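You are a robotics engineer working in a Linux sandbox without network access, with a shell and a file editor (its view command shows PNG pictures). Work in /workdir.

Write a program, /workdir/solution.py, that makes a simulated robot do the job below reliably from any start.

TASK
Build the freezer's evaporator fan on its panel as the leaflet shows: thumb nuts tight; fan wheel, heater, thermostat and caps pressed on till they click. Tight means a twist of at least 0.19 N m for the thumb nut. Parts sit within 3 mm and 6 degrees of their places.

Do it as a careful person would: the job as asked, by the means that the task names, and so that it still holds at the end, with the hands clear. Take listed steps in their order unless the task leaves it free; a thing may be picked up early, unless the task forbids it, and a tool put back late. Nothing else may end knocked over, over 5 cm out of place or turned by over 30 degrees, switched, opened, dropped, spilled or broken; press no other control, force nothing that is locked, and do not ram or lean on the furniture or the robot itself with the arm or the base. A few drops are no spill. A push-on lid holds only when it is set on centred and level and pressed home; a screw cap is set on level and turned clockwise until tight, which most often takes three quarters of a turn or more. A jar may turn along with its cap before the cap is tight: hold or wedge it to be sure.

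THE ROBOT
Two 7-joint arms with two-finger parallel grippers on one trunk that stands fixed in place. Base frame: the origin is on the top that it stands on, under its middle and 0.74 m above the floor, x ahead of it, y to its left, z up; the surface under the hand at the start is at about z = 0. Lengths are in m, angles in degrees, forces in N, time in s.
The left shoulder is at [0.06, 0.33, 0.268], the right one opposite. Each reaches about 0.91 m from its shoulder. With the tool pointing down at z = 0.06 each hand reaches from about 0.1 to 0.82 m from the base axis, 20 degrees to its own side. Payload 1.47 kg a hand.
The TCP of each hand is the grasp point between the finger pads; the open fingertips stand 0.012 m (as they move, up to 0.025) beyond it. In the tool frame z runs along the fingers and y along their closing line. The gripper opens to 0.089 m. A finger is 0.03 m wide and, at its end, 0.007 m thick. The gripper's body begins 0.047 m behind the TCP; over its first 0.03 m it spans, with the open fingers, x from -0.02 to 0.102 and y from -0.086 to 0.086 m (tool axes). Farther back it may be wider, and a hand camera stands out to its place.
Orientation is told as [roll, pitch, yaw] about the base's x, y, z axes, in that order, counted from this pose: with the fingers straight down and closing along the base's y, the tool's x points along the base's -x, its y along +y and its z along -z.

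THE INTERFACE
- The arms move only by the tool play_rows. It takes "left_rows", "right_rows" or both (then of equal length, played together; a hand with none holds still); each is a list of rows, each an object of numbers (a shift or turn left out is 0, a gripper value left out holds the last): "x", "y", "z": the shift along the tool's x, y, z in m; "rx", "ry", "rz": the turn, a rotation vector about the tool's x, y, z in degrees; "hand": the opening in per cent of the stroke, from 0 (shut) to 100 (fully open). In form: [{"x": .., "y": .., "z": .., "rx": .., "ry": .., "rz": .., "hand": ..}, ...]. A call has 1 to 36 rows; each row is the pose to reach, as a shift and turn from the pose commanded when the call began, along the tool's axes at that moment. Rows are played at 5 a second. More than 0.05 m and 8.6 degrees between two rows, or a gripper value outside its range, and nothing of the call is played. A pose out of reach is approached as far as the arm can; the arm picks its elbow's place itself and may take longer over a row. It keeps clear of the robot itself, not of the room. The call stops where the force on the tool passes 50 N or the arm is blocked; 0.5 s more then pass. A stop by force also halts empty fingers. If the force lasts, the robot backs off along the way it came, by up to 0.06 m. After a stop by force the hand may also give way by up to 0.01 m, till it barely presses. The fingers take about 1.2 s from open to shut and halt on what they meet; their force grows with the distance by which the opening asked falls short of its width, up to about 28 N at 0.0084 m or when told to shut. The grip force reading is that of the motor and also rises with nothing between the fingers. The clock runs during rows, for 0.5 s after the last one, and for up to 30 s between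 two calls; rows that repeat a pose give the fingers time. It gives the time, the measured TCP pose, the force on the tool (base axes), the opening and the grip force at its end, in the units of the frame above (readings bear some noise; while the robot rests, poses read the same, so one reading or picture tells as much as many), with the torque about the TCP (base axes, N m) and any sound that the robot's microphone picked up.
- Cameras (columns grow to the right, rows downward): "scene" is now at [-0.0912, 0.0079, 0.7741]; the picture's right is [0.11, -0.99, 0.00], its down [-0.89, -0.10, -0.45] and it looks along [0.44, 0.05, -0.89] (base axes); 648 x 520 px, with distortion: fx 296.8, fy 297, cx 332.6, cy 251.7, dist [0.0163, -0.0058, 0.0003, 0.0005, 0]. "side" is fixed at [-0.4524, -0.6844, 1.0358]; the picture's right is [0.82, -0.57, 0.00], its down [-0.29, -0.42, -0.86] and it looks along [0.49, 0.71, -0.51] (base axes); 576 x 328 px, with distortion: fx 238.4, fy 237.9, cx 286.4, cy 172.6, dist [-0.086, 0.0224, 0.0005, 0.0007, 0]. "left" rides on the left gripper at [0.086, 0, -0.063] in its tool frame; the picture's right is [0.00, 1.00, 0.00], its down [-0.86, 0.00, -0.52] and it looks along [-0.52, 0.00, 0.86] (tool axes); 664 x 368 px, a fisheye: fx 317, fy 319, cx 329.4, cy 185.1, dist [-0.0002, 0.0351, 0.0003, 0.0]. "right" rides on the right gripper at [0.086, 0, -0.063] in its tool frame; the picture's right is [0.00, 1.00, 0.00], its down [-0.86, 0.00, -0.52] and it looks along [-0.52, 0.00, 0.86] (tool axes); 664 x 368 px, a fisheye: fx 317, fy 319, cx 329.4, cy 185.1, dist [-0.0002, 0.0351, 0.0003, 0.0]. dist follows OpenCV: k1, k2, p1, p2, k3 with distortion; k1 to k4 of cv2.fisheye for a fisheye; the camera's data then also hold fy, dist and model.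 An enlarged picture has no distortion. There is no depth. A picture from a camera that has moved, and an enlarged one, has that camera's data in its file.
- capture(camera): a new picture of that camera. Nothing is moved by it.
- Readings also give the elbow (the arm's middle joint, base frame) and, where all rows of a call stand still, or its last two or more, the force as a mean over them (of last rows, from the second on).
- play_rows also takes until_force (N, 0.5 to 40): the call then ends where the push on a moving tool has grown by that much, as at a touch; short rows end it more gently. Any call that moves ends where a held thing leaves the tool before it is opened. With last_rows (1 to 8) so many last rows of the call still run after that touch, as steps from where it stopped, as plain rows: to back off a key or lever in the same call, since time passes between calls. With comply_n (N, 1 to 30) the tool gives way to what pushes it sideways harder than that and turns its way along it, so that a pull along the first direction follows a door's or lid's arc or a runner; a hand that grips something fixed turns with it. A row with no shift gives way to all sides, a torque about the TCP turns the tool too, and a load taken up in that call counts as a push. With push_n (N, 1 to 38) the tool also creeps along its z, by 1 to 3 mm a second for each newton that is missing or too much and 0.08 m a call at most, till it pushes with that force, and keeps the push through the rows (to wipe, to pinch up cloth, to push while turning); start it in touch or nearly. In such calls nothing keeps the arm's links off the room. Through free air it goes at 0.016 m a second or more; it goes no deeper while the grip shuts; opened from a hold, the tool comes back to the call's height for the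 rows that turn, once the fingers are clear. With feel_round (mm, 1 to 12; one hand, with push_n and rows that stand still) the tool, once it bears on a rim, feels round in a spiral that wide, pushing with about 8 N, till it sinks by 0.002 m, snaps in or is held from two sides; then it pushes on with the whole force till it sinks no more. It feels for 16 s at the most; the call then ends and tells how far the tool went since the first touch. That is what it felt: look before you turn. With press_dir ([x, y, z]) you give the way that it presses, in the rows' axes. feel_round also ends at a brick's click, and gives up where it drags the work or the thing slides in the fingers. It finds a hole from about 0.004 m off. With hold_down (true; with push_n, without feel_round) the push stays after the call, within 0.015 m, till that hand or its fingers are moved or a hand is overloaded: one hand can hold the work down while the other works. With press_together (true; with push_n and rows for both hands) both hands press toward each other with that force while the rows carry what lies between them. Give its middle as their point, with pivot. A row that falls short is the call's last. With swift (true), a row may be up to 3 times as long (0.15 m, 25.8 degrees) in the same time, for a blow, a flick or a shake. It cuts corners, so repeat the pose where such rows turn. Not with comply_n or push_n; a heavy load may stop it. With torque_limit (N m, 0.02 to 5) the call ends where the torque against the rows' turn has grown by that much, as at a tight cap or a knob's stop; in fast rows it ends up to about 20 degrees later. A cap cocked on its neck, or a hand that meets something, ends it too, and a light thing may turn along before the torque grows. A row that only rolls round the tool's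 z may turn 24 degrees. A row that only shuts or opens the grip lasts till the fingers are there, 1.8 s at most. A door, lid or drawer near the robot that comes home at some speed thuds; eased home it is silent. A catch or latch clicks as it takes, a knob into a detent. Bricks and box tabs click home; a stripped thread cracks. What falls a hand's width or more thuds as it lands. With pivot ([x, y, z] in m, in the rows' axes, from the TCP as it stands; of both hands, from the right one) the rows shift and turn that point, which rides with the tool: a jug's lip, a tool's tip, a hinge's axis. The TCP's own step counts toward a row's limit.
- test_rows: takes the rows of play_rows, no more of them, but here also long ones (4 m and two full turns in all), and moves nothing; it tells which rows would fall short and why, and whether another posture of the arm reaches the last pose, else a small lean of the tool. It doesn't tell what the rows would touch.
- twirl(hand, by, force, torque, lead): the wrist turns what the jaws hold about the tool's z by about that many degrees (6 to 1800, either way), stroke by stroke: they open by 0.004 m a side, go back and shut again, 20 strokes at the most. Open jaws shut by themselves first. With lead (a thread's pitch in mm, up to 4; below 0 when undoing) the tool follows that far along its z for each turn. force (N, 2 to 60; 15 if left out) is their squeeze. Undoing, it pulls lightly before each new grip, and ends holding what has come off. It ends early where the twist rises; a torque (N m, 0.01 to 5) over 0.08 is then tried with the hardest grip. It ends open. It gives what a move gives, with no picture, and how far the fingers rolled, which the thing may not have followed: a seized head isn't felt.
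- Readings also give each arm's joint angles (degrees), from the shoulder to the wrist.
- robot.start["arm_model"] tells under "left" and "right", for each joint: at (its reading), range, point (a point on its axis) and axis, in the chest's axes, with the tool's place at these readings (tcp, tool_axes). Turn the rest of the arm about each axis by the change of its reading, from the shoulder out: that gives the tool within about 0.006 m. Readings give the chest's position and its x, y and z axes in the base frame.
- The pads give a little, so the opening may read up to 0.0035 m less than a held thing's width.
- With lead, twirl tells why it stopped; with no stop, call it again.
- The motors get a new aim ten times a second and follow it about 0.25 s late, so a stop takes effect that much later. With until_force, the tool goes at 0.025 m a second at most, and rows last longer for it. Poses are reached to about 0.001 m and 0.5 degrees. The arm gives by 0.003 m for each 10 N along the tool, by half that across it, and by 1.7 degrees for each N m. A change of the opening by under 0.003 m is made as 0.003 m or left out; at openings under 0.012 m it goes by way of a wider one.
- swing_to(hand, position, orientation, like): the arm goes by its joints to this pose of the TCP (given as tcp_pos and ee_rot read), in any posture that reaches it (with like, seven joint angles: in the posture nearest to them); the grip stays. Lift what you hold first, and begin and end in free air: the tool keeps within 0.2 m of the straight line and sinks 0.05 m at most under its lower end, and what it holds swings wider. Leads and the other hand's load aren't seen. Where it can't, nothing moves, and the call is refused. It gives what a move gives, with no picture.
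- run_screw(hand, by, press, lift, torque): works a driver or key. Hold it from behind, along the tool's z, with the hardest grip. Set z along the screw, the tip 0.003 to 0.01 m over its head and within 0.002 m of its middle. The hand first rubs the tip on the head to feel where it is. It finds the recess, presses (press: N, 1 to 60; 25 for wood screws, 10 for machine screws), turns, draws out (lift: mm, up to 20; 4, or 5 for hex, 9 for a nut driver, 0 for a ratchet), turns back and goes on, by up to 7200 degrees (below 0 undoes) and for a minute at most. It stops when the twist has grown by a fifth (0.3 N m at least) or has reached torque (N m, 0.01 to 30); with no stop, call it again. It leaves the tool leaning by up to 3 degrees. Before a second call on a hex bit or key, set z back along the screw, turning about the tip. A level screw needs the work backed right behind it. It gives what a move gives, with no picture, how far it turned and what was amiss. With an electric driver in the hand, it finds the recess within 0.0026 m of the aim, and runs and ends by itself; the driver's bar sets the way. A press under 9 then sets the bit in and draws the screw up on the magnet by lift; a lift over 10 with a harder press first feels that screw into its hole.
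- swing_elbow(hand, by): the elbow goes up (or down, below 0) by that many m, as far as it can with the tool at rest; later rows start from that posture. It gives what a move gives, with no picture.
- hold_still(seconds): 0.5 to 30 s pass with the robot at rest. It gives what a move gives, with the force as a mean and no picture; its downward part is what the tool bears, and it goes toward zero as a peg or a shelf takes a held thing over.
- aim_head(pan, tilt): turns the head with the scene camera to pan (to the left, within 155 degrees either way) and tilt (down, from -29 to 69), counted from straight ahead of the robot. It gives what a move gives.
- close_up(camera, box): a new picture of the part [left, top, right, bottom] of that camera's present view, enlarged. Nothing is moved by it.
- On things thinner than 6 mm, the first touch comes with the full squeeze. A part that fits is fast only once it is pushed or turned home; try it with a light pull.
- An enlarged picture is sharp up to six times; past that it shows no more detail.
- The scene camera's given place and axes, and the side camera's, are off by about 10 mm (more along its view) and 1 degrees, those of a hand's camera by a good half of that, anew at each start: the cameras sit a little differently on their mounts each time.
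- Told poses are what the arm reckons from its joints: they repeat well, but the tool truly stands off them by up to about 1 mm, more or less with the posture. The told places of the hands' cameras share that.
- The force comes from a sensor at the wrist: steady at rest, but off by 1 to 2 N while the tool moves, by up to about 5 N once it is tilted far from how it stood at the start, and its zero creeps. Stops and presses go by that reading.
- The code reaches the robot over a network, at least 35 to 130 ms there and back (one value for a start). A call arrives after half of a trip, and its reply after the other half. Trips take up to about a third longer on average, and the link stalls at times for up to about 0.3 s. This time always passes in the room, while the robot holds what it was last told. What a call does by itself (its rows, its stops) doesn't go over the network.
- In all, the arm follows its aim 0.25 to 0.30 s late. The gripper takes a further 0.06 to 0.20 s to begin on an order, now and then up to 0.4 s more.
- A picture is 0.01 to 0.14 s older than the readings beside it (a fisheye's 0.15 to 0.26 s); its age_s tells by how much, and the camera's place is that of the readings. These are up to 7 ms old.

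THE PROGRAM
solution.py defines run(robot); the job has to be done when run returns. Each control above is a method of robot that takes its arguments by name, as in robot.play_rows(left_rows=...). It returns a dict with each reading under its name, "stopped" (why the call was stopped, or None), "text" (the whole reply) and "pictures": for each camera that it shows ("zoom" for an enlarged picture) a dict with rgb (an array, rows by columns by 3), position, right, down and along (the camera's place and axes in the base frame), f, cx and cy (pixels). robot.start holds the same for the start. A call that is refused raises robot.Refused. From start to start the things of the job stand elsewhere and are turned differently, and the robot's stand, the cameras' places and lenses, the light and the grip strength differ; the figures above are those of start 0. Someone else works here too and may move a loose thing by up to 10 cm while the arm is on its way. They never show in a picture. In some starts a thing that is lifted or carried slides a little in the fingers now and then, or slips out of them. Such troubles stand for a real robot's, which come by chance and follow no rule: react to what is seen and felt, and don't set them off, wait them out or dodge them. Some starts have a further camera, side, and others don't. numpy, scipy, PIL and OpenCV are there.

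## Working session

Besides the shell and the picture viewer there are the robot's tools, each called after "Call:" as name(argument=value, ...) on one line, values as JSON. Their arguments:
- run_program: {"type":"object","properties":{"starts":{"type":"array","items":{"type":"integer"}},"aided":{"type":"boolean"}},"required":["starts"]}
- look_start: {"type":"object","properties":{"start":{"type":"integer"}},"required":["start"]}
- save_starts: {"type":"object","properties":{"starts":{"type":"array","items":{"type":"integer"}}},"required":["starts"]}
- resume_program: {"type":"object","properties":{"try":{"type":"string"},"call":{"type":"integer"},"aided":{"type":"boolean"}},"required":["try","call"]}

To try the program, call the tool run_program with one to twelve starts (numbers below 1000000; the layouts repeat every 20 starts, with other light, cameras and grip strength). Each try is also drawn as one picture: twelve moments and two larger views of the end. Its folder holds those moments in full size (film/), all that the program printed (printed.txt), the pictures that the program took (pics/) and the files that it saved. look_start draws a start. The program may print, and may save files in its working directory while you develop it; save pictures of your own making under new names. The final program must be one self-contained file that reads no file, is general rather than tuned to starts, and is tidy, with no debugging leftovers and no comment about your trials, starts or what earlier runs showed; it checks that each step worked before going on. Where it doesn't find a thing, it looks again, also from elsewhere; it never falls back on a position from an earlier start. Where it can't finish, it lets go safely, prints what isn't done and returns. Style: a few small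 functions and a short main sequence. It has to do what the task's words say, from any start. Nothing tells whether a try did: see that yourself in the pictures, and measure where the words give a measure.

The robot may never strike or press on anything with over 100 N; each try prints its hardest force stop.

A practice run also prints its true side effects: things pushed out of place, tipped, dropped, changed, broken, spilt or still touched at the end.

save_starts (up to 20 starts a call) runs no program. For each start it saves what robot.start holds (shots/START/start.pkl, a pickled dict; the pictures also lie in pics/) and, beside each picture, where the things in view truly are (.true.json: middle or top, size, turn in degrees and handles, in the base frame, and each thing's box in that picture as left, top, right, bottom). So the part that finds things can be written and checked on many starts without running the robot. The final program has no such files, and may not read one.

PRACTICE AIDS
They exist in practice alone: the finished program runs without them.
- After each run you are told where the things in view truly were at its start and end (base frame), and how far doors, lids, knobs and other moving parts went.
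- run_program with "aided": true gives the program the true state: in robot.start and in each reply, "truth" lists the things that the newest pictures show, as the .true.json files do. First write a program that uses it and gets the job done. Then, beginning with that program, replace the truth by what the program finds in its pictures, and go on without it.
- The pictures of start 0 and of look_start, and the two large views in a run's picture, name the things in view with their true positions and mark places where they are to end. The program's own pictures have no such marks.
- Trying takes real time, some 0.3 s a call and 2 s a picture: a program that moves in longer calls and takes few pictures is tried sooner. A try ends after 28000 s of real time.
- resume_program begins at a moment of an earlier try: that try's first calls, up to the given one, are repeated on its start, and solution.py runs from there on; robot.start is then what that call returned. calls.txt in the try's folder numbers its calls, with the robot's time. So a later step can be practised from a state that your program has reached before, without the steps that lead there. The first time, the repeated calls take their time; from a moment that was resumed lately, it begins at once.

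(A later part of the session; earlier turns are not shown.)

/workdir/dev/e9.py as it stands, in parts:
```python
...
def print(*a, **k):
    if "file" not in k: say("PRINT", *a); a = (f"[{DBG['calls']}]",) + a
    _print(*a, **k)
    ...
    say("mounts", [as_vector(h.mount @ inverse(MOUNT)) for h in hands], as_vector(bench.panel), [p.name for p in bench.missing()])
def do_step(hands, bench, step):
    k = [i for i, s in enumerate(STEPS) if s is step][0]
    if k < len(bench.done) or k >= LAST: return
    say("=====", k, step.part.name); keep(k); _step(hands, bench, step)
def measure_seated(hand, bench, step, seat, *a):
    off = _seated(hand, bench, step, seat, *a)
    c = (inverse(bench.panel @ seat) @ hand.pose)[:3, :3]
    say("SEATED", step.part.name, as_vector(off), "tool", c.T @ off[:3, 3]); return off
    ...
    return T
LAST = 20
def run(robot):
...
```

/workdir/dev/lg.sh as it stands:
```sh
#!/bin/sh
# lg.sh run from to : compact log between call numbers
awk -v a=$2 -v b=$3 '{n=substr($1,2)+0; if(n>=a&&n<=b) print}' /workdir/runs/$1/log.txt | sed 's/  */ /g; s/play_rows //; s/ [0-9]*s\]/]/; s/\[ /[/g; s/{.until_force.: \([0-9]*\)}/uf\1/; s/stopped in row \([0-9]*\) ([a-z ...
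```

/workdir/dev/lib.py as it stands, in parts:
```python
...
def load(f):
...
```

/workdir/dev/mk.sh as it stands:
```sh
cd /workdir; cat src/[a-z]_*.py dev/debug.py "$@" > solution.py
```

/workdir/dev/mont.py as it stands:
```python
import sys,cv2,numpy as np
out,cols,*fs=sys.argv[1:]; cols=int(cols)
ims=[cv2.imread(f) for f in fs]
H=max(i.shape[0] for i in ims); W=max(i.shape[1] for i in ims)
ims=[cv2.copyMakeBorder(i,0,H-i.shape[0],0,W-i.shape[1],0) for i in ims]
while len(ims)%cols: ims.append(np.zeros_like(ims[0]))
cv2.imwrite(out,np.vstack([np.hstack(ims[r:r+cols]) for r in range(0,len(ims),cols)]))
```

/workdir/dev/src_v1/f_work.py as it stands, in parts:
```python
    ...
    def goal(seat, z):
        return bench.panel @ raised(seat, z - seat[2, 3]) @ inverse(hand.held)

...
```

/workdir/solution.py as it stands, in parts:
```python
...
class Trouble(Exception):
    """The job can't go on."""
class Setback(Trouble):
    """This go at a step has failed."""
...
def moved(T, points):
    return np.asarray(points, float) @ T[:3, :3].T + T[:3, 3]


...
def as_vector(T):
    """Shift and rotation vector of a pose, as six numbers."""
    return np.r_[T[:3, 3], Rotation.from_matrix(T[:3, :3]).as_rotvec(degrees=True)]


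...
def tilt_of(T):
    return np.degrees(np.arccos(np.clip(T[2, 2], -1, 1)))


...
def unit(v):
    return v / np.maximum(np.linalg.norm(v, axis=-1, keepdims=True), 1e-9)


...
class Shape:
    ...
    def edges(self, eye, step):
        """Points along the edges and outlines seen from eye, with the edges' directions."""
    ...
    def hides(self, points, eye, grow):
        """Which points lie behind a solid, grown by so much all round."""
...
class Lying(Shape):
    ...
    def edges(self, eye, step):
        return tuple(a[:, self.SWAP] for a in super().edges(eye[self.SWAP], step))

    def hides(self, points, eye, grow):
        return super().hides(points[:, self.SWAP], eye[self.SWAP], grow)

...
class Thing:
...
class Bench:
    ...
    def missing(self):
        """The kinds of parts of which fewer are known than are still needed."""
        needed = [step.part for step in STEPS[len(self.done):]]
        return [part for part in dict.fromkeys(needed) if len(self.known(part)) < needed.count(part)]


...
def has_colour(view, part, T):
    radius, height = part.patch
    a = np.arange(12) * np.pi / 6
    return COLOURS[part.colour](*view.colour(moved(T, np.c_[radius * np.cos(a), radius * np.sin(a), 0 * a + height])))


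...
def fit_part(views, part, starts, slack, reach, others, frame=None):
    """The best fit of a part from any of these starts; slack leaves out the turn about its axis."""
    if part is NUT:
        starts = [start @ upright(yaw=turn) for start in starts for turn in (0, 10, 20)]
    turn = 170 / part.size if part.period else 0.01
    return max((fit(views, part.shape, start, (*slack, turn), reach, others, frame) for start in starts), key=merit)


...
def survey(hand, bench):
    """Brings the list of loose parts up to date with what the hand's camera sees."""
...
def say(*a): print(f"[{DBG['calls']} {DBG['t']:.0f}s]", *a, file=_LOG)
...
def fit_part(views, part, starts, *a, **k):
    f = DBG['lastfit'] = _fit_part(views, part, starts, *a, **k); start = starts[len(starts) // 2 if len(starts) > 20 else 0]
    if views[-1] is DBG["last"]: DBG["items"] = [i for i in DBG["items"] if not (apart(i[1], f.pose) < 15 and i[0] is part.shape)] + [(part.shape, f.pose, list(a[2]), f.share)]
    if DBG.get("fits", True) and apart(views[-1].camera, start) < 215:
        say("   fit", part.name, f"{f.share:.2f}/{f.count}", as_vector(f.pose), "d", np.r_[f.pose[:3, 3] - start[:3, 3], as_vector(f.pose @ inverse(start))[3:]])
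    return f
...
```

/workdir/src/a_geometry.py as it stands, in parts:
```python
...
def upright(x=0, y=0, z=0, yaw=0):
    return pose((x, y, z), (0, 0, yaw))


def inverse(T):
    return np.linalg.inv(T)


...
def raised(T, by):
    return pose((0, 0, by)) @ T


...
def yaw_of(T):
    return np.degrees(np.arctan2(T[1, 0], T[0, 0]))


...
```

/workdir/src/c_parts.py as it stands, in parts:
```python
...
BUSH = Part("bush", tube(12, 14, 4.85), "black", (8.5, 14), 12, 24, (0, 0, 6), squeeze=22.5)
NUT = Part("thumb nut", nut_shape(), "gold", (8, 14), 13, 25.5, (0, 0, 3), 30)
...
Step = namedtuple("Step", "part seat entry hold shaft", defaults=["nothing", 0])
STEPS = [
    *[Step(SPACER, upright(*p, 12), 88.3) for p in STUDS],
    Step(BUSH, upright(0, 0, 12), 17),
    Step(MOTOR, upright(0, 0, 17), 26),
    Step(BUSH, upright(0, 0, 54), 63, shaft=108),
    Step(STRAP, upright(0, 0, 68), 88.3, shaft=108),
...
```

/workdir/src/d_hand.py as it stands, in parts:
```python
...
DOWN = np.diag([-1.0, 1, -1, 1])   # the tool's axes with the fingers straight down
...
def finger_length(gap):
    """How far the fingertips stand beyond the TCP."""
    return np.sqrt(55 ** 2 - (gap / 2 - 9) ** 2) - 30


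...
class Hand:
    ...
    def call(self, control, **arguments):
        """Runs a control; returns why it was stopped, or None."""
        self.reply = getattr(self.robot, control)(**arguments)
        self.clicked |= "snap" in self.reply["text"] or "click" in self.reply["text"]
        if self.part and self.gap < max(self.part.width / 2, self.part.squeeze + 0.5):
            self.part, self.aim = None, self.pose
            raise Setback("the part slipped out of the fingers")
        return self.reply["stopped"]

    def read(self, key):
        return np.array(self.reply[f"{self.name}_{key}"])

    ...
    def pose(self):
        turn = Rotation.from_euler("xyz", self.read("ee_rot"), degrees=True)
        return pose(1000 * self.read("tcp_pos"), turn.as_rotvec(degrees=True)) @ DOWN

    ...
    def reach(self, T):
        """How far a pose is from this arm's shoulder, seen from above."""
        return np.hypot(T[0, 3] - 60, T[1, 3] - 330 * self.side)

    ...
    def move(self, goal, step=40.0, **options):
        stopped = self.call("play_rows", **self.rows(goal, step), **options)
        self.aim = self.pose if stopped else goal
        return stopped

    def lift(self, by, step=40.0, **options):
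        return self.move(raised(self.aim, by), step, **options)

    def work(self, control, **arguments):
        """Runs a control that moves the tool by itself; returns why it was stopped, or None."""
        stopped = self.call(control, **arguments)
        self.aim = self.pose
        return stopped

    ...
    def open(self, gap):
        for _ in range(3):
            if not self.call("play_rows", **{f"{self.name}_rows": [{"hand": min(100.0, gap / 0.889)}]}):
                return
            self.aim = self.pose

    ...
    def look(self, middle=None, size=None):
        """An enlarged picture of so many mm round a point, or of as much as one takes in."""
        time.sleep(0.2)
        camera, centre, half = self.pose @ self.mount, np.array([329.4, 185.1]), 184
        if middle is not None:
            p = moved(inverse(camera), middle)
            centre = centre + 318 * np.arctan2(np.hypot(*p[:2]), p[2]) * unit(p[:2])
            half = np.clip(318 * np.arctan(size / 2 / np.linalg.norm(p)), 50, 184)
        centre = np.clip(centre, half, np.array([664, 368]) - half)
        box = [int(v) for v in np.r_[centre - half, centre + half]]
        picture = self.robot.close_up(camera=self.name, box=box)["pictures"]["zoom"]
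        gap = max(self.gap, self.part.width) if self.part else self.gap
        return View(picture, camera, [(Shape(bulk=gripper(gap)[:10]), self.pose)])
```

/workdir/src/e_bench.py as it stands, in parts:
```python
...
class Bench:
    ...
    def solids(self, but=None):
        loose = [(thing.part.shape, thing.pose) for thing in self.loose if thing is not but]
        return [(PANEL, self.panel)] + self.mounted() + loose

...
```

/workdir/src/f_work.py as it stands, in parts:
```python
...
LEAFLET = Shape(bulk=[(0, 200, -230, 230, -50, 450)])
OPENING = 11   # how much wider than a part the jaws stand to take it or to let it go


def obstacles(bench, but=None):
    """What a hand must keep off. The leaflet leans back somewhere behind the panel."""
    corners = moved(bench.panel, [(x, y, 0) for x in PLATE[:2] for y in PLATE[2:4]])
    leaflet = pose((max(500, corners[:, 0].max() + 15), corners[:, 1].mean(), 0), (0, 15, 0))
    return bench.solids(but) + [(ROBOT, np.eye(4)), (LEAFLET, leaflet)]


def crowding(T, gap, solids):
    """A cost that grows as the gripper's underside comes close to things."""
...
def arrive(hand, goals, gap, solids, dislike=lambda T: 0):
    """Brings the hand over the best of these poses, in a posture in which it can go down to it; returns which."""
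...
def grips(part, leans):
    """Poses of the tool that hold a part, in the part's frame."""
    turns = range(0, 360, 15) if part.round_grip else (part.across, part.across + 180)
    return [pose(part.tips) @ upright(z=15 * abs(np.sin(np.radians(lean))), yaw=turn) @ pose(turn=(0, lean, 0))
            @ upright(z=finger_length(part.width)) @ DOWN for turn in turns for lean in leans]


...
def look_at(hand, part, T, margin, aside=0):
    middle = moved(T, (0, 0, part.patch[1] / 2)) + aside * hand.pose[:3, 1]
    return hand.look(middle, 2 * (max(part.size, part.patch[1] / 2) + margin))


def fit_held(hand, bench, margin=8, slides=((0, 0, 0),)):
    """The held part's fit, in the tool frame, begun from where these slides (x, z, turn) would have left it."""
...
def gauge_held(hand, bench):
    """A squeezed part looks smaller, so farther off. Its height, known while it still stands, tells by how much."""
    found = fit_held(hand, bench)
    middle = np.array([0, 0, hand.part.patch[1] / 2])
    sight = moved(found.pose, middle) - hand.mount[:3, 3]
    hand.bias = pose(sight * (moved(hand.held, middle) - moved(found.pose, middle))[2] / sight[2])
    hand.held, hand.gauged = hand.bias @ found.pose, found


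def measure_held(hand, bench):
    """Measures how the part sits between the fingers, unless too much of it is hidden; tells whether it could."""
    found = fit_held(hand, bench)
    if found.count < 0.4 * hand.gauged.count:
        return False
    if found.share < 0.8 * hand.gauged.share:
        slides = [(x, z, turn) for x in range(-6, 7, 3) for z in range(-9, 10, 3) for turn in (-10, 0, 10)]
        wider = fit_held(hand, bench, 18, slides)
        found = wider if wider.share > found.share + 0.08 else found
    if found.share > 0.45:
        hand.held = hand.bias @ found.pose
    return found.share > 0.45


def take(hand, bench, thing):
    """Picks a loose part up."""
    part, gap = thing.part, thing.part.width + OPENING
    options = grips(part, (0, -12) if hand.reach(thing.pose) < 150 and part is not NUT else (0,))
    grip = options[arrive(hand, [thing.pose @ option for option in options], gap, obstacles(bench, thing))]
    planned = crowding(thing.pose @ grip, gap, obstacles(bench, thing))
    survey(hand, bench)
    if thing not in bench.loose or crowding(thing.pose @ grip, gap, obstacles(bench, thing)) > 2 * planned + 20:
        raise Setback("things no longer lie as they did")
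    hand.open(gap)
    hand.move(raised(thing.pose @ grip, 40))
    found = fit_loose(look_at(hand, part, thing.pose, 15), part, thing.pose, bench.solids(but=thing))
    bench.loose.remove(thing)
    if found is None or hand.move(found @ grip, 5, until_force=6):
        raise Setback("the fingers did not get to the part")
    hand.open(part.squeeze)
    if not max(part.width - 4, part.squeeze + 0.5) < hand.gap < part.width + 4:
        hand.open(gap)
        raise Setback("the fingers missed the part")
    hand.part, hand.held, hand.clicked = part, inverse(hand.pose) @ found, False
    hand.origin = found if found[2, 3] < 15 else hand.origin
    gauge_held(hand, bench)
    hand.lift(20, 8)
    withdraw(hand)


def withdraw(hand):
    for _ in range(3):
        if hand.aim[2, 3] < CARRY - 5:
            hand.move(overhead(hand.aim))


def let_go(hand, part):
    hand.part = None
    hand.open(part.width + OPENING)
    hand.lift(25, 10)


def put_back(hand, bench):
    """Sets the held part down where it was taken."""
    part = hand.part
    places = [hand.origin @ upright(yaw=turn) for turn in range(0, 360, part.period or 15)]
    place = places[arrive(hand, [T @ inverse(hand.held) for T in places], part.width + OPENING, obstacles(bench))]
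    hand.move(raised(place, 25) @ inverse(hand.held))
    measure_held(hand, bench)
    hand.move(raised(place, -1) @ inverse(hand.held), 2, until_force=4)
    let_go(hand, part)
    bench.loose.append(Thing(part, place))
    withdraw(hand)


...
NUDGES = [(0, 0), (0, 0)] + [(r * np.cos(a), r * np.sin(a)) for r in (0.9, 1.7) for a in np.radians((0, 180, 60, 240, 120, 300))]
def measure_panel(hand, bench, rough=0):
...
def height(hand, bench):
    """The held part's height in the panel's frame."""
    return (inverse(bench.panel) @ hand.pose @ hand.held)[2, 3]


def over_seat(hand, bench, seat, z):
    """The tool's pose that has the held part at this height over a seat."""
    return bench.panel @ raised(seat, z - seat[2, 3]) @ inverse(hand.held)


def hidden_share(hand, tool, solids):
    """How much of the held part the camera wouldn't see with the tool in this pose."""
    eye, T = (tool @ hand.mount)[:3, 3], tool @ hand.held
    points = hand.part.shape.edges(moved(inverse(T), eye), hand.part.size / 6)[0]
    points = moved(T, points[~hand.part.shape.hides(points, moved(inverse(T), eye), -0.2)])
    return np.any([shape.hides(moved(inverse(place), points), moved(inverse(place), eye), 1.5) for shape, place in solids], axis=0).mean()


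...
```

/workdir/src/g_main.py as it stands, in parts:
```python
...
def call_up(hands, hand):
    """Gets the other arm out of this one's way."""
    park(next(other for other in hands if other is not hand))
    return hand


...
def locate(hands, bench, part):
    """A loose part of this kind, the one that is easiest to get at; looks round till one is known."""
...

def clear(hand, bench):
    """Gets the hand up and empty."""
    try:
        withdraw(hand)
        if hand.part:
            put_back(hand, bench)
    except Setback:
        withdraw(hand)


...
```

```bash
cd /workdir; grep -h "HEIGHT\|SEATED" runs/026_start5/log.txt | sed 's/  */ /g; s/ [0-9]*s\]/]/; s/tool.*//' | cut -c1-90; dev/lg.sh 026_start5 617 626 150
```

```text
[73] HEIGHT spacer 0.79
[77] SEATED spacer [ 0.37 0.33 1.3 -0.27 0.19 0. ] 
[103] HEIGHT spacer 0.93
[107] SEATED spacer [-0.41 0.14 0.07 0.15 -0.16 -0. ] 
[133] HEIGHT bush -0.37
[137] SEATED bush [ 0.25 -0.1 0.18 0.19 -0.13 -0. ] 
[163] HEIGHT motor -0.09
[167] SEATED motor [-0.1 0.12 -0.1 -0.11 -0.25 -0.22] 
[195] HEIGHT bush 0.47
[199] SEATED bush [ 0.46 -0.32 -0.01 0.11 -0.08 0. ] 
[250] HEIGHT strap -0.63
[254] SEATED strap [-0.11 0.05 0.53 0.05 -0.22 0.07] 
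[288] HEIGHT thumb nut 9.78
[291] SEATED thumb nut [ 0.04 -0.82 3.83 0.2 0.05 -6.36] 
[295] SEATED thumb nut [ 0.09 -0.67 1.98 0.25 0.02 -6.44] 
[299] SEATED thumb nut [ 0.1 -0.58 -0.02 0.31 -0.02 -6.89] 
[303] SEATED thumb nut [ 0.37 -0.59 -0.6 0.32 0.09 16.53] 
[307] SEATED thumb nut [ 0.39 -0.59 -0.6 0.33 0.07 14.32] 
[311] SEATED thumb nut [ 0.26 -0.74 -0.77 0.33 0.05 13.55] 
[336] HEIGHT thumb nut 4.96
[339] SEATED thumb nut [-0.71 -0.06 3.5 -0.06 -0.31 7.38] 
[343] SEATED thumb nut [-0.73 -0.05 1.45 -0.06 -0.33 6.94] 
[347] SEATED thumb nut [-0.64 -0.05 -0.49 -0.06 -0.36 7.15] 
[351] SEATED thumb nut [-0.59 0.31 -0.51 -0.19 -0.34 8.62] 
[355] SEATED thumb nut [-0.58 0.32 -0.45 -0.2 -0.34 7.2 ] 
[359] SEATED thumb nut [-0.81 0.45 -0.67 -0.22 -0.28 7.33] 
[389] HEIGHT fan wheel -0.84
[393] SEATED fan wheel [ 0.89 1.09 -0.27 -0.5 0.23 0.53] 
[433] HEIGHT thermostat -2.19
[437] SEATED thermostat [ 0.43 1.27 -0.45 1.37 -0.54 -0. ] 
[463] HEIGHT heater -1.07
[467] SEATED heater [-0.06 -0.41 -0.57 0.28 0. 0.16] 
[514] HEIGHT grommet 0.16
[518] SEATED grommet [ 0.17 -0.04 -0.09 0.03 0.16 -0. ] 
[545] HEIGHT grommet 0.56
[549] SEATED grommet [ 0.33 -0.25 -0.24 -0.14 0.1 0. ] 
[586] HEIGHT grommet 0.07
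[590] SEATED grommet [ 0.34 0.35 0.16 0.03 0.25 -0. ] 
[617] [351.6 4.4 200. ] [0.3, -0.1, 143.5] F [-0.5, -0.3, -0.1] gap 15.3 
[618] fit grommet 0.96/232 [351.08 4.54 173.2 0.17 0.21 113.5 ] d [0.18 -0.13 0.21 0.01 -0.02 0. ]
[619] fit P 0.75/394 [411.4 72.51 -0.38 -0.1 -0.07 -176.47] d [0.05 -0.11 -0.11 0.05 0.08 0.11]
[620] uf6 [351.7 4.5 176.4] [0.2, -0.1, 143.5] F [-0.3, -0.4, -0.7] gap 15.3 
[621] fit grommet 0.97/232 [351.24 4.67 149.63 0.14 0.02 113.5 ] d [0.21 -0.15 0.24 0.04 -0.05 -0. ]
[622] fit P 0.75/351 [411.35 72.81 -0.13 -0.03 0.07 -176.45] d [-0.06 0.3 0.25 0.09 -0.04 0.02]
[623] uf6 [352.2 5. 173.2] [0.2, -0.1, 143.5] F [-0.4, -0.5, -0.6] gap 15.3 
[624] uf6 [352.2 4.8 167.6] [0.2, -0.1, 143.5] F [-0.4, -0.5, -0.3] gap 15.6 
[625] uf6 [352.1 4.4 145.9] [0.2, -0.1, 143.5] F [-0.4, -0.4, -0.5] gap 14.7 
[625] PRINT grommet: the part slipped out of the fingers
[626] [352. 4.7 244.6] [0.2, -0.1, 143.4] F [-0.2, -0.2, -0.8] gap 14.7 
```

```bash
cd /workdir; R=runs/026_start0; python3 dev/mont.py viz/m.jpg 3 $R/v0104.jpg $R/v0109.jpg $R/v0113.jpg  $(ls runs/026_start5/v012[6-9].jpg | head -1) runs/026_start5/v0133.jpg runs/026_start5/v0137.jpg; python3 -c "
import cv2; a=cv2.imread('viz/m.jpg'); cv2.imwrite('viz/m.jpg',cv2.resize(a,None,fx=.7,fy=.7,interpolation=cv2.INTER_AREA))"; dev/lg.sh 026_start5 127 137 140; for s in 1 4; do grep -B7 -A5 "HEIGHT bush" runs/026_start$s/log.txt | sed 's/  */ /g; s/play_rows left//;s/PANEL_DETAILS/P/' | cut -c1-130; done
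```

```text
[127] uf6 [410.9 73.1 52.6] [-0.5, 0.0, -165.9] F [0.1, 0.0, -0.1] gap 23.7 
[128] fit bush 0.92/239 [410.98 73.17 21.7 0.16 0.05 -45.8 ] d [0.03 -0.02 -0.01 0.09 -0.11 -0. ]
[129] fit P 0.81/292 [410.87 73.26 0.1 -0.14 -0.11 -175.87] d [-0.28 -0.05 0.1 -0.02 0.02 -0.04]
[130] uf6 [410.9 73.1 49.3] [-0.4, 0.1, -165.9] F [0.3, -0.2, -0.4] gap 23.7 
[131] uf6 [410.7 73.3 43.3] [-0.5, 0.0, -165.9] F [0.2, 0.2, -0.1] gap 23.1 
[132] uf6 [410.8 72.9 42.5] [-0.4, 0.1, -165.9] F [-0.2, 0.6, 2.0] gap 23.7 
[133] fit bush 1.00/122 [409.18 72.61 10.82 -0.51 0.47 -45.79] d [-1.9 -0.35 -0.91 -0.37 0.76 0.01]
[133] HEIGHT bush -0.37
[134] [410.7 73.5 41.7] [-0.4, 0.1, -165.9] F [0.1, 2.5, 0.7] gap 35.1 
[135] [410.6 73.2 66.1] [-0.4, 0.1, -165.9] F [0.2, 0.2, -0.3] gap 35.1 
[136] fit P 0.72/350 [411.24 73.24 0.23 0.02 -0.08 -175.83] d [0.37 -0.02 0.13 0.03 -0.1 0.04]
[137] fit bush 0.99/192 [411.35 73. 12.41 0.08 -0.23 -45.83] d [0.11 -0.25 0.18 0.04 -0.22 0. ]
[137] SEATED bush [0.25 -0.1 0.18 0.19 -0.13 -0. ] tool [0.04 0.27 -0.18]
[131 231s]  {'until_force': 6} [210.6 42.4 53.4] [-0.2, 0.7, 8.3] F [0.3, -0.2, 0.3] gap 23.8 
[132 231s] fit bush 0.84/186 [210.44 42.1 22.48 0.3 0.74 143.2 ] d [-0.56 -0.22 0.52 -0.3 0.09 0. ]
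[133 231s] fit P 0.79/270 [211.51 42.3 -0.16 0.06 0.11 13.33] d [ 0.42 -0.12 0.16 0.06 -0.07 -0. ]
[134 234s]  {'until_force': 6} [211.1 42.8 48.8] [0.2, 0.2, 8.2] F [0.2, -0.3, 0.2] gap 23.8 
[135 236s]  {'until_force': 6} [211.2 42.4 43.5] [0.2, 0.2, 8.2] F [0.3, -0.1, 0.3] gap 23.8 
[136 238s]  {'until_force': 6} [211.3 42.2 42.4] [0.2, 0.2, 8.2] F [0.5, -0.1, 2.7] gap 23.8 
[137 238s] fit bush 0.78/68 [211.99 42.21 11.14 -0.26 -0.41 143.1 ] d [ 0.74 0.07 -0.46 0.22 -0.24 -0. ]
[137 238s] HEIGHT bush -0.24
[138 240s]  [211.5 41.8 41.4] [0.1, 0.2, 8.3] F [0.7, -2.3, 1.1] gap 34.7 
[139 241s]  [211.4 42.5 66.1] [0.2, 0.2, 8.2] F [0.2, -0.3, 0.1] gap 35.1 
[140 241s] fit P 0.78/356 [211.2 42.45 -0.08 -0. 0.12 13.24] d [-0.3 0.15 0.08 -0.06 0. -0.09]
[141 241s] fit bush 0.92/144 [211.31 42.41 11.5 0.16 -0.34 143.24] d [ 0.08 -0.04 -0.42 0.29 -0.09 -0. ]
[141 241s] SEATED bush [-0.09 -0.01 -0.42 -0.29 -0.11 0. ] tool [-0.08 -0.06 0.42]
[120 211s]  {'until_force': 6} [373.4 85.5 52.9] [-0.1, 0.1, -83.8] F [0.3, 0.3, 0.0] gap 23.1 
[121 211s] fit bush 0.94/163 [373.53 85.51 21.74 -0.09 0.12 21.3 ] d [ 0. -0.01 0.02 -0.05 0.15 0. ]
[122 211s] fit P 0.81/251 [373.41 85.54 -0.24 0.01 0. -78.66] d [ 0.04 -0.19 0.21 0.01 -0.02 0.04]
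[123 213s]  {'until_force': 6} [373.4 85.6 49.9] [0.0, 0.1, -83.8] F [0.2, 0.3, 0.2] gap 23.1 
[124 216s]  {'until_force': 6} [373.6 85.4 44.4] [0.0, 0.1, -83.8] F [0.3, 0.2, 0.3] gap 23.1 
[125 217s]  {'until_force': 6} [373.7 85.3 42.3] [0.0, 0.0, -83.8] F [0.5, 0.0, 0.6] gap 23.1 
[126 217s] fit bush 1.00/95 [373.92 84.53 10.9 -0.12 0.55 21.3 ] d [ 0.02 -0.61 -0.12 -0.02 0.52 -0. ]
[126 217s] HEIGHT bush -0.74
[127 219s]  [373. 85.1 41.3] [-0.1, 0.1, -83.8] F [-1.8, -0.4, 1.2] gap 34.7 
[128 220s]  [373.9 85.7 66.6] [0.0, 0.0, -83.8] F [0.2, 0.1, -0.1] gap 35.3 
[129 220s] fit P 0.79/369 [373.4 85.51 -0.08 -0.01 -0.13 -78.68] d [-0.01 -0.03 0.17 -0.09 -0.08 -0.02]
[130 220s] fit bush 0.96/172 [373.87 84.99 11.39 -0.27 0.19 21.32] d [ 0.49 -0.54 -0.53 -0.22 0.22 -0. ]
[130 220s] SEATED bush [ 0.26 -0.68 -0.53 -0.13 0.28 0. ] tool [-0.59 0.43 0.53]
```

View /workdir/viz/m.jpg

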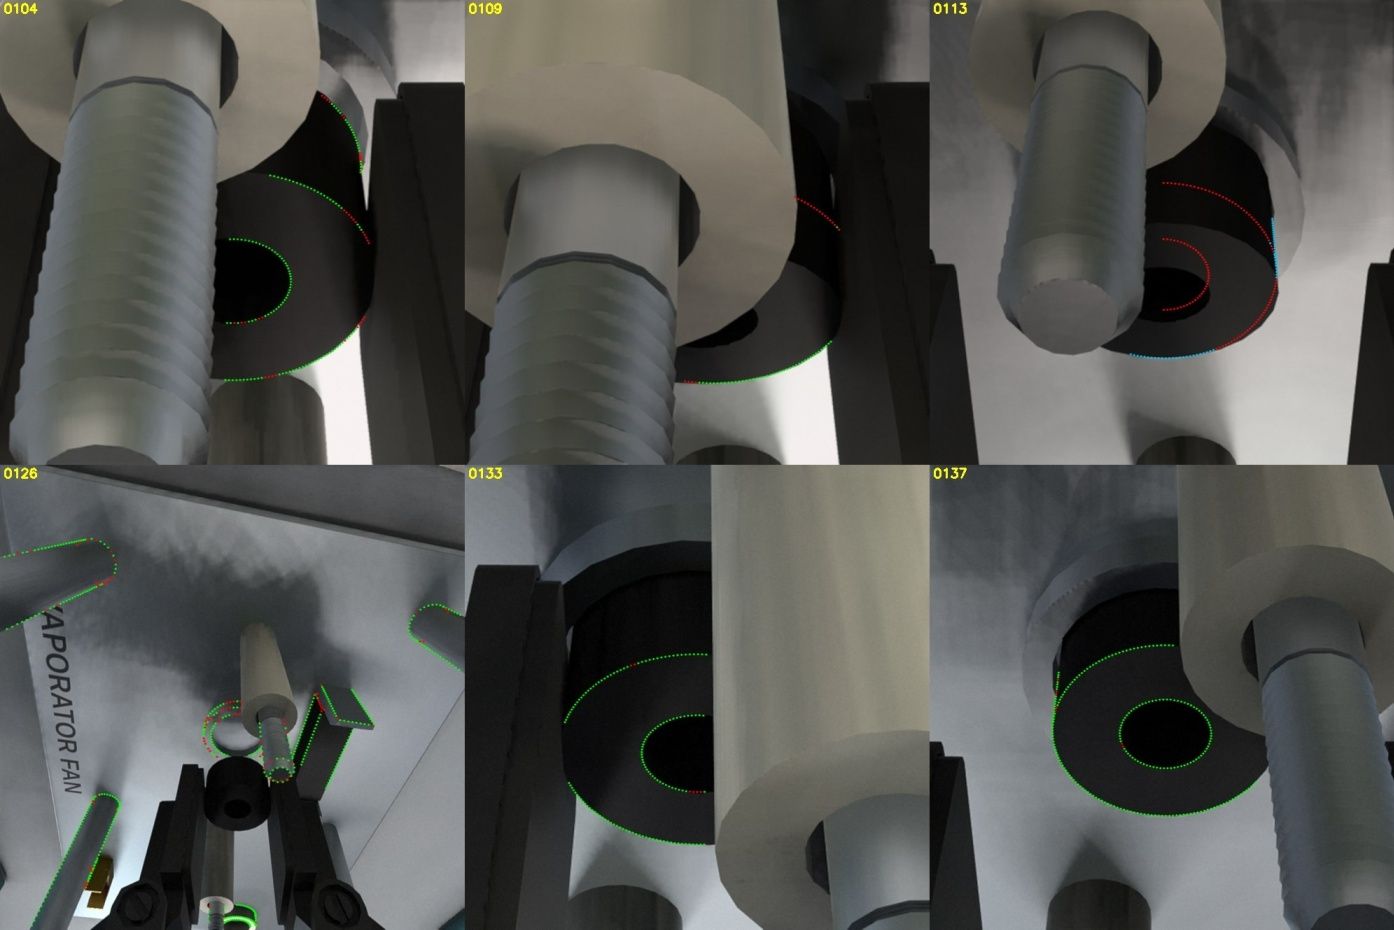

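```bash
cd /workdir; for r in 009 010 011 012 013 014 015 016; do echo $r $(grep -c . runs/${r}_start3/log.txt) $(grep -o "squeeze=[0-9.]*" runs/${r}_start3/solution.py | tr '\n' ' ') $(grep -o "gap 2[0-4]\.[0-9]\|gap 1[89]\.[0-9]" runs/${r}_start3/log.txt | sort | uniq -c | sort -rn | head -4 | tr '\n' ' '); done; grep -h -o "gap 1[0-6]\.[0-9]" runs/02[0-2]_start3/log.txt | sort | uniq -c | tr '\n' ' '
```

```text
009 170 14 gap 24.8 9 gap 20.4
010 143 squeeze=22.5 squeeze=14.5 14 gap 24.8 8 gap 23.2 3 gap 20.0
011 12 squeeze=22.5 squeeze=14.5
012 21 squeeze=22.5 squeeze=14.5
013 33 squeeze=22.5 squeeze=14.5 2 gap 19.6 1 gap 24.4 1 gap 23.2 1 gap 20.8
014 131 squeeze=22.5 squeeze=14.5 13 gap 23.2 10 gap 24.0 7 gap 20.8 4 gap 20.4
015 28 squeeze=22.5 squeeze=14.5
016 74 squeeze=22.5 squeeze=14.5 4 gap 24.4
     10 gap 12.0       1 gap 12.4       2 gap 12.8       1 gap 14.9      12 gap 15.2 
```

```bash
cd /workdir; cat > /tmp/t.py <<'EOF'
exec(open('dev/lib.py').read())
v=load('runs/026_start0/v0098.pkl'); b=v.bench
class H: pass
h=H(); vars(h).update(v.hand)
step=STEPS[2]
for turn in range(0,360,10):
    seat=step.seat@upright(yaw=turn); T=over_seat(h,b,seat,12)
    rel=yaw_of(inverse(b.panel)@T)
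    print(f"{rel:.0f}:{crowding(T,35,obstacles(b)):.0f}/{crowding(T,30,obstacles(b)):.0f}/{hidden_share(h,raised(T,7),b.solids()):.2f}",end='  ')
EOF
python3 /tmp/t.py
```

```text
45:1017/982/0.00  55:953/951/0.00  65:892/897/0.00  75:3215/3819/0.00  85:3249/2961/0.00  95:3253/2894/0.00  105:2785/3485/0.00  115:789/788/0.00  125:853/857/0.00  135:1008/977/0.00  145:994/932/0.00  155:162/98/0.00  165:120/83/0.19  175:70/81/0.63  -175:71/82/0.69  -165:113/82/0.22  -155:136/90/0.00  -145:864/825/0.00  -135:979/966/0.00  -125:936/952/0.00  -115:886/894/0.00  -105:3213/3818/0.00  -95:3249/2960/0.00  -85:3253/2894/0.00  -75:2783/3483/0.00  -65:781/783/0.00  -55:842/851/0.00  -45:987/969/0.00  -35:972/924/0.00  -25:152/95/0.00  -15:124/83/0.19  -5:75/77/0.63  5:77/77/0.69  15:137/87/0.22  25:185/105/0.00  35:919/845/0.00  
```

```bash
cd /workdir; python3 - <<'EOF'
def sub(f,a,b,n=1):
    s=open(f).read(); assert s.count(a)>=1,(f,a); open(f,'w').write(s.replace(a,b) if n==0 else s.replace(a,b,n))
sub('src/d_hand.py','self.gap < max(self.part.width / 2, self.part.squeeze + 0.5)','self.gap < self.part.width / 2')
sub('src/d_hand.py','''        self.clicked |= "snap" in self.reply["text"] or "click" in self.reply["text"]
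''','''        self.listen(self.reply)
''')
sub('src/d_hand.py','''    def read(self, key):''','''    def listen(self, reply):
        self.clicked |= "snap" in reply["text"] or "click" in reply["text"]
        return reply

    def read(self, key):''')
sub('src/d_hand.py','self.robot.close_up(camera=self.name, box=box)["pictures"]','self.listen(self.robot.close_up(camera=self.name, box=box))["pictures"]')
sub('src/c_parts.py','Step(BUSH, upright(0, 0, 12), 17),','Step(BUSH, upright(0, 0, 12), 17, "ring"),')
f='src/f_work.py'
s=open(f).read()
s=s.replace('''OPENING = 11   # how much wider than a part the jaws stand to take it or to let it go
''','''OPENING, RELEASE = 11, 6   # how much wider than a part the jaws stand to take it, and to let it go
''')
s=s.replace('''    hand.held, hand.gauged = hand.bias @ found.pose, found
''','''    hand.held, hand.gauged = hand.bias @ found.pose, found
    return found.share > 0.4


def grip_hard(hand, bench):
    """Squeezes a lightly held part, which changes its looks but not its place."""
    measure_held(hand, bench)
    hand.open(0)
    hand.gauged = fit_held(hand, bench)
    hand.bias = hand.held @ inverse(hand.gauged.pose)
''')
a=s.index('def measure_held'); b=s.index('def take(')
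s=s[:a]+'''def measure_held(hand, bench):
    """Measures how the part sits between the fingers, unless too much of it is hidden."""
    found = fit_held(hand, bench)
    if found.count < 0.4 * hand.gauged.count:
        return
    if found.share < 0.8 * hand.gauged.share:
        slides = [(x, z, turn) for x in range(-6, 7, 3) for z in range(-9, 10, 3) for turn in (-10, 0, 10)]
        wider = fit_held(hand, bench, 18, slides)
        found = wider if wider.share > found.share + 0.08 else found
    if found.share > 0.45:
        hand.held = hand.bias @ found.pose
    if found.share <= 0.45 or tilt_of(hand.held) < 165 - hand.lean:
        hand.open(0)
        raise Setback("the part has shifted too far in the fingers")


'''+s[b:]
s=s.replace('''    if not max(part.width - 4, part.squeeze + 0.5) < hand.gap < part.width + 4:
        hand.open(gap)
        raise Setback("the fingers missed the part")
    hand.part, hand.held, hand.clicked = part, inverse(hand.pose) @ found, False
    hand.origin = found if found[2, 3] < 15 else hand.origin
    gauge_held(hand, bench)
''','''    hand.part, hand.held, hand.clicked = part, inverse(hand.pose) @ found, False
    if abs(hand.gap - part.width) > 4 or not gauge_held(hand, bench):
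        let_go(hand, part)
        raise Setback("the fingers missed the part")
    hand.origin = found if found[2, 3] < 15 else hand.origin
''').replace(" or tilt_of(hand.held) < 165 - hand.lean"," or tilt_of(hand.held) < 155")
s=s.replace('''    hand.open(part.width + OPENING)
    hand.lift(25, 10)''','''    hand.open(part.width + RELEASE)
    hand.lift(25, 10)''')
s=s.replace("for T in places], part.width + OPENING,","for T in places], part.width + RELEASE,")
a=s.index('def hidden_share')
s=s[:a]+'''def hidden_share(part, T, eye, solids):
    """How much of a part's outline can't be seen from eye."""
    points = part.shape.edges(moved(inverse(T), eye), part.size / 6)[0]
    points = moved(T, points[~part.shape.hides(points, moved(inverse(T), eye), -0.2)])
    return np.any([shape.hides(moved(inverse(place), points), moved(inverse(place), eye), 1.5) for shape, place in solids], axis=0).mean()


def arrive_over_seat(hand, bench, step):
    """Brings the hand over a seat, turned so that it has room and sight; returns the seat, turned as the part would be."""
    def blindness(goal):
        T = raised(goal, max(step.entry, step.shaft) - step.seat[2, 3] + 2)
        facing_away = 1 + unit(moved(bench.panel, (20, 0, 0)) - goal[:3, 3]) @ goal[:3, 0]
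        return 4 * facing_away + 80 * hidden_share(step.part, T @ hand.held, (T @ hand.mount)[:3, 3], bench.solids())

    seats = [step.seat @ upright(yaw=turn) for turn in range(0, 360, step.part.period or 10)]
    goals = [over_seat(hand, bench, seat, seat[2, 3]) for seat in seats]
    return seats[arrive(hand, goals, step.part.width + RELEASE, obstacles(bench), blindness)]


def line_up(hand, bench, step, seat):
    """Brings the held part just over its seat."""
    top = max(step.entry, step.shaft)
    for rough, z, pace, guard in ((1.5, top + 28, 40, {}), (0, top + 5, 8, {"until_force": 6})):
        measure_held(hand, bench)
        measure_panel(hand, bench, rough)
        if hand.move(over_seat(hand, bench, seat, z), pace, **guard):
            raise Setback("something is in the way")
    if step.shaft:
        hand.move(over_seat(hand, bench, seat, step.entry + 4), 3, until_force=5)
    if step.hold == "ring":
        grip_hard(hand, bench)


def push_home(hand):
    """Pushes harder and harder till the part clicks."""
    for force in (12, 20, 28, 36):
        if not hand.clicked:
            hand.lift(-6 - 0.4 * force, 0.8, until_force=force)
    return hand.clicked


def slide_on(hand, bench, step, seat):
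    """Lowers the held part onto its seat, trying round about it where the part is blocked."""
    low = seat[2, 3]
    for nudge in NUDGES:
        measure_held(hand, bench)
        measure_panel(hand, bench)
        aim = upright(*nudge) @ seat
        for z, pace in ((step.entry + 1.5, 1), (max(step.entry - 4, low - 1), 0.8), (low + 3, 2.5), (low - 1.5, 0.8)):
            if z < height(hand, bench) and hand.move(over_seat(hand, bench, aim, z), pace, until_force=6):
                break
        if step.hold == "thread" or step.hold == "click" and push_home(hand):
            return
        if step.part.squeeze and step.hold != "ring":
            measure_held(hand, bench)
        if step.hold != "click" and height(hand, bench) < low + 2:
            return
        hand.move(over_seat(hand, bench, aim, step.entry + 4), 4)
    raise Setback("the part does not go on")


def twirl(hand):
    """Gives a nut two turns; tells whether it got tight."""
    hand.part = None
    return "torque" in (hand.work("twirl", hand=hand.name, by=720, force=15, torque=0.28, lead=1.5) or "")


def put_on(hand, bench, step):
    """Puts the held part on and lets it go; returns its seat."""
    seat = arrive_over_seat(hand, bench, step)
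    line_up(hand, bench, step, seat)
    slide_on(hand, bench, step, seat)
    twirl(hand) if step.hold == "thread" else let_go(hand, step.part)
    return seat


# ---------------------------------------------------------------- seeing that it sits right

def measure_seated(hand, bench, step, seat):
    """The part's pose against its seat, or None if it isn't seen there."""
    measure_panel(hand, bench)
    T, part = bench.panel @ seat, step.part
    view = look_at(hand, part, raised(T, 3), 14)
    found = fit_part([view], part, [raised(T, z) for z in (0, 3, 6)], (1, 1, 2, 2, 2), 1.5, bench.solids())
    if found.share < 0.7:
        leans = [(0, 0), (12, 0), (-12, 0), (0, 12), (0, -12)][:5 if part.size < 20 else 1]
        starts = [raised(T, z) @ pose(turn=(*lean, 0)) for z in np.arange(0, step.entry - seat[2, 3] + 4, 3) for lean in leans]
        wider = fit_part([view], part, starts, (2, 2, 2, 4, 4), 2.5, bench.solids())
        found = wider if wider.share > found.share + 0.08 else found
    if found.share > 0.45 and found.count > 30 and has_colour(view, part, found.pose):
        return inverse(T) @ found.pose


def sits_right(off, leeway=1.0):
    return off is not None and np.hypot(*off[:2, 3]) < 2.5 and off[2, 3] < 2.2 * leeway and tilt_of(off) < 4 * leeway


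def fingertips_at(hand, bench, seat, z, gap):
    """The tool's pose, turned as it is now, with the fingertips this far over a seat."""
    turn = yaw_of(inverse(bench.panel @ seat) @ hand.pose @ DOWN)
    return bench.panel @ seat @ upright(z=z + finger_length(gap), yaw=turn) @ DOWN


def tighten(hand, bench, step, seat):
    """Runs a nut down its stud till it has stood the twist twice in a row; returns its pose against its seat."""
    tight = 0
    for _ in range(12):
        off = measure_seated(hand, bench, step, seat)
        if off is None or np.hypot(*off[:2, 3]) > 3 or tight >= 2 and sits_right(off):
            return off
        hand.move(fingertips_at(hand, bench, seat, off[2, 3] + NUT.tips[2], NUT.width), 3, until_force=6)
        tight = tight + 1 if twirl(hand) else 0
    raise Trouble("a thumb nut does not get tight")


def press_down(hand, bench, step, seat, off):
    """Presses a part home with the fingertips."""
    top = step.part.patch[1]
    hand.open(8)
    hand.move(fingertips_at(hand, bench, seat, top + 6 + (6 if off is None else off[2, 3]), 8), 4, until_force=6)
    hand.move(fingertips_at(hand, bench, seat, top - 5, 8), 1.5, until_force=14)
    if step.hold == "click":
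        push_home(hand)
    hand.move(fingertips_at(hand, bench, seat, top + 18, 8), 6)
    hand.open(step.part.width + RELEASE)


def finish(hand, bench, step, seat):
    """Sees that a part which was let go is fast and sits right."""
    off = (tighten if step.hold == "thread" else measure_seated)(hand, bench, step, seat)
    if step.part.squeeze and not sits_right(off, 0.6) or step.hold == "click" and off is not None and not hand.clicked:
        press_down(hand, bench, step, seat, off)
        off = measure_seated(hand, bench, step, seat)
    if off is None:
        raise Setback("the part is not on its seat")
    if not sits_right(off) or step.hold == "click" and not hand.clicked:
        bench.loose.append(Thing(step.part, bench.panel @ seat @ off, tries=-10))
        raise Setback("the part sits askew")
    hand.open(step.part.width + OPENING) if False else None
    withdraw(hand)
    bench.done.append(step)


def visit(hand, bench, step):
    """Brings the empty hand where it would be after it had put a part on; returns the seat."""
    hand.held = inverse(grips(step.part, (0,))[0])
    hand.open(step.part.width + OPENING)
    seat = arrive_over_seat(hand, bench, step)
    measure_panel(hand, bench, 1.5)
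    hand.move(over_seat(hand, bench, seat, step.entry + 25), until_force=6)
    return seat
'''
s=s.replace("    hand.open(step.part.width + OPENING) if False else None\n","")
open(f,'w').write(s)
f='src/g_main.py'
s=open(f).read()
a=s.index('def do_step'); b=s.index('def clear')
s=s[:a]+'''def attempt(hand, bench, step, action):
    """Tells whether an action that ends over the step's seat has got the step done."""
    try:
        finish(hand, bench, step, action())
        return True
    except Setback as setback:
        print(f"{step.part.name}: {setback}")
        clear(hand, bench)
        return False


def do_step(hands, bench, step):
    def fetch_and_put_on():
        take(hand, bench, thing)
        return put_on(hand, bench, step)

    for _ in range(8):
        thing = locate(hands, bench, step.part)
        hand = call_up(hands, min(hands, key=lambda hand: max(hand.reach(thing.pose), hand.reach(bench.panel @ step.seat))))
        thing.tries += 1
        hand.gauged = None
        if attempt(hand, bench, step, fetch_and_put_on):
            return
        if step.part in bench.missing():
            survey(hand, bench)
        if step.part in bench.missing() and hand.gauged and attempt(hand, bench, step, lambda: visit(hand, bench, step)):
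            return
    raise Trouble(f"the {step.part.name} could not be put on")


'''+s[b:]
open(f,'w').write(s)
f='dev/e9.py'
s=open(f).read()
s=s.replace('''    c = (inverse''','''    if off is None: return say("SEATED", step.part.name, "none")
    c = (inverse''')
s=s.replace("LAST = 20",'''_hard = grip_hard
def grip_hard(hand, bench):
    _hard(hand, bench); say("HARD", as_vector(hand.bias), "d", (hand.held - hand.gauged.pose)[:3, 3])
LAST = 20''')
open(f,'w').write(s)
EOF
sh dev/mk.sh dev/e9.py; python3 -c "
import ast;ast.parse(open('solution.py').read())"; dev/lg.sh 026_start5 283 312 120 | grep -v "fit\|SEATED"
```

```text
[284] uf6 [457. 77.2 121. ] [0.0, -0.4, 125.3] F [0.4, 0.4, -0.1] gap 24.3 
[287] uf6 [457.3 77. 118.4] [0.0, -0.4, 125.3] F [0.5, 0.0, -0.2] gap 24.3 
[288] uf6 [457.5 76.6 114.8] [0.0, -0.4, 125.3] F [0.0, 0.3, 0.9] gap 24.0 r8 TOUCH
[288] HEIGHT thumb nut 9.78
[289] twirl {'by': 720, 'force': 15, 'torque': 0.28, 'lead': 1.5} [457.1 77. 113. ] [-0.2, -0.7, 124.8] F [0.6, 0.2, 0.1
[292] [457.3 76.9 108.6] [0.1, -0.3, 124.9] F [0.6, 0.2, -0.1] gap 36.0 
[293] twirl {'by': 720, 'force': 15, 'torque': 0.28, 'lead': 1.5} [456.9 76.4 106.4] [0.9, -0.6, 124.6] F [0.5, 0.1, 0.0
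[296] [457. 77.2 107.5] [0.1, 0.0, 124.5] F [0.7, 0.0, 0.0] gap 36.0 
[297] twirl {'by': 720, 'force': 15, 'torque': 0.28, 'lead': 1.5} [457.6 76.3 104.8] [0.6, 0.4, 124.5] F [0.7, 0.1, -0.3
[300] [457.2 76.3 106. ] [-0.2, 0.1, 124.6] F [0.7, 0.1, -0.3] gap 36.0 
[301] twirl {'by': 720, 'force': 15, 'torque': 0.28, 'lead': 1.5} [457.2 76.6 105.2] [-0.2, 0.0, 148.3] F [0.7, 0.2, -0.
[304] [457.2 76.6 105.2] [-0.2, 0.0, 148.3] F [0.9, 0.1, -0.4] gap 36.0 
[305] twirl {'by': 720, 'force': 15, 'torque': 0.28, 'lead': 1.5} [457.5 76.4 105.2] [-0.1, 0.1, 146.0] F [0.7, 0.3, -0.
[308] [457.5 76.4 105.2] [-0.1, 0.1, 146.0] F [0.9, 0.3, -0.4] gap 36.0 
[309] [457.6 77. 130.4] [-0.1, 0.1, 146.0] F [0.9, 0.3, -0.5] gap 36.0 
[312] [458. 76.4 244.9] [-0.1, 0.1, 146.0] F [1.0, 0.3, -0.3] gap 36.0 
[312] ===== 7 thumb nut
```

```bash
cd /workdir; python3 - <<'EOF'
f='src/f_work.py'
s=open(f).read()
s=s.replace('''    hand.lift(20, 8)
''','''    if "force" in (hand.lift(20, 4, until_force=9) or ""):
        let_go(hand, part)
        raise Setback("the part is held fast")
''')
open(f,'w').write(s)
EOF
grep -h -o "stopped in row [0-9]* ([a-z]* hand): [^;]*" runs/02*/log.txt | sed 's/.*hand): //' | sort | uniq -c; grep -h twirl runs/026_start5/log.txt | sed 's/.*gap//' | cut -c1-220 | tail -4; sh dev/mk.sh dev/e9.py
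```

```text
     73 TOUCH
      1 the force on the tool passed its limit at 53 N (the readings are from after the stop)
      1 the force on the tool passed its limit at 56 N (the readings are from after the stop)
      3 the held thing left the tool
 36.0  fingers rolled: 720.0 strokes: 5
 36.0  fingers rolled: 720.0 strokes: 5
 36.0  fingers rolled: 20.0 strokes: 2 stopped: the twist at the wrist rose to the torque asked for
 36.0  fingers rolled: 1.0 strokes: 2 stopped: the twist at the wrist rose to the torque asked for
```

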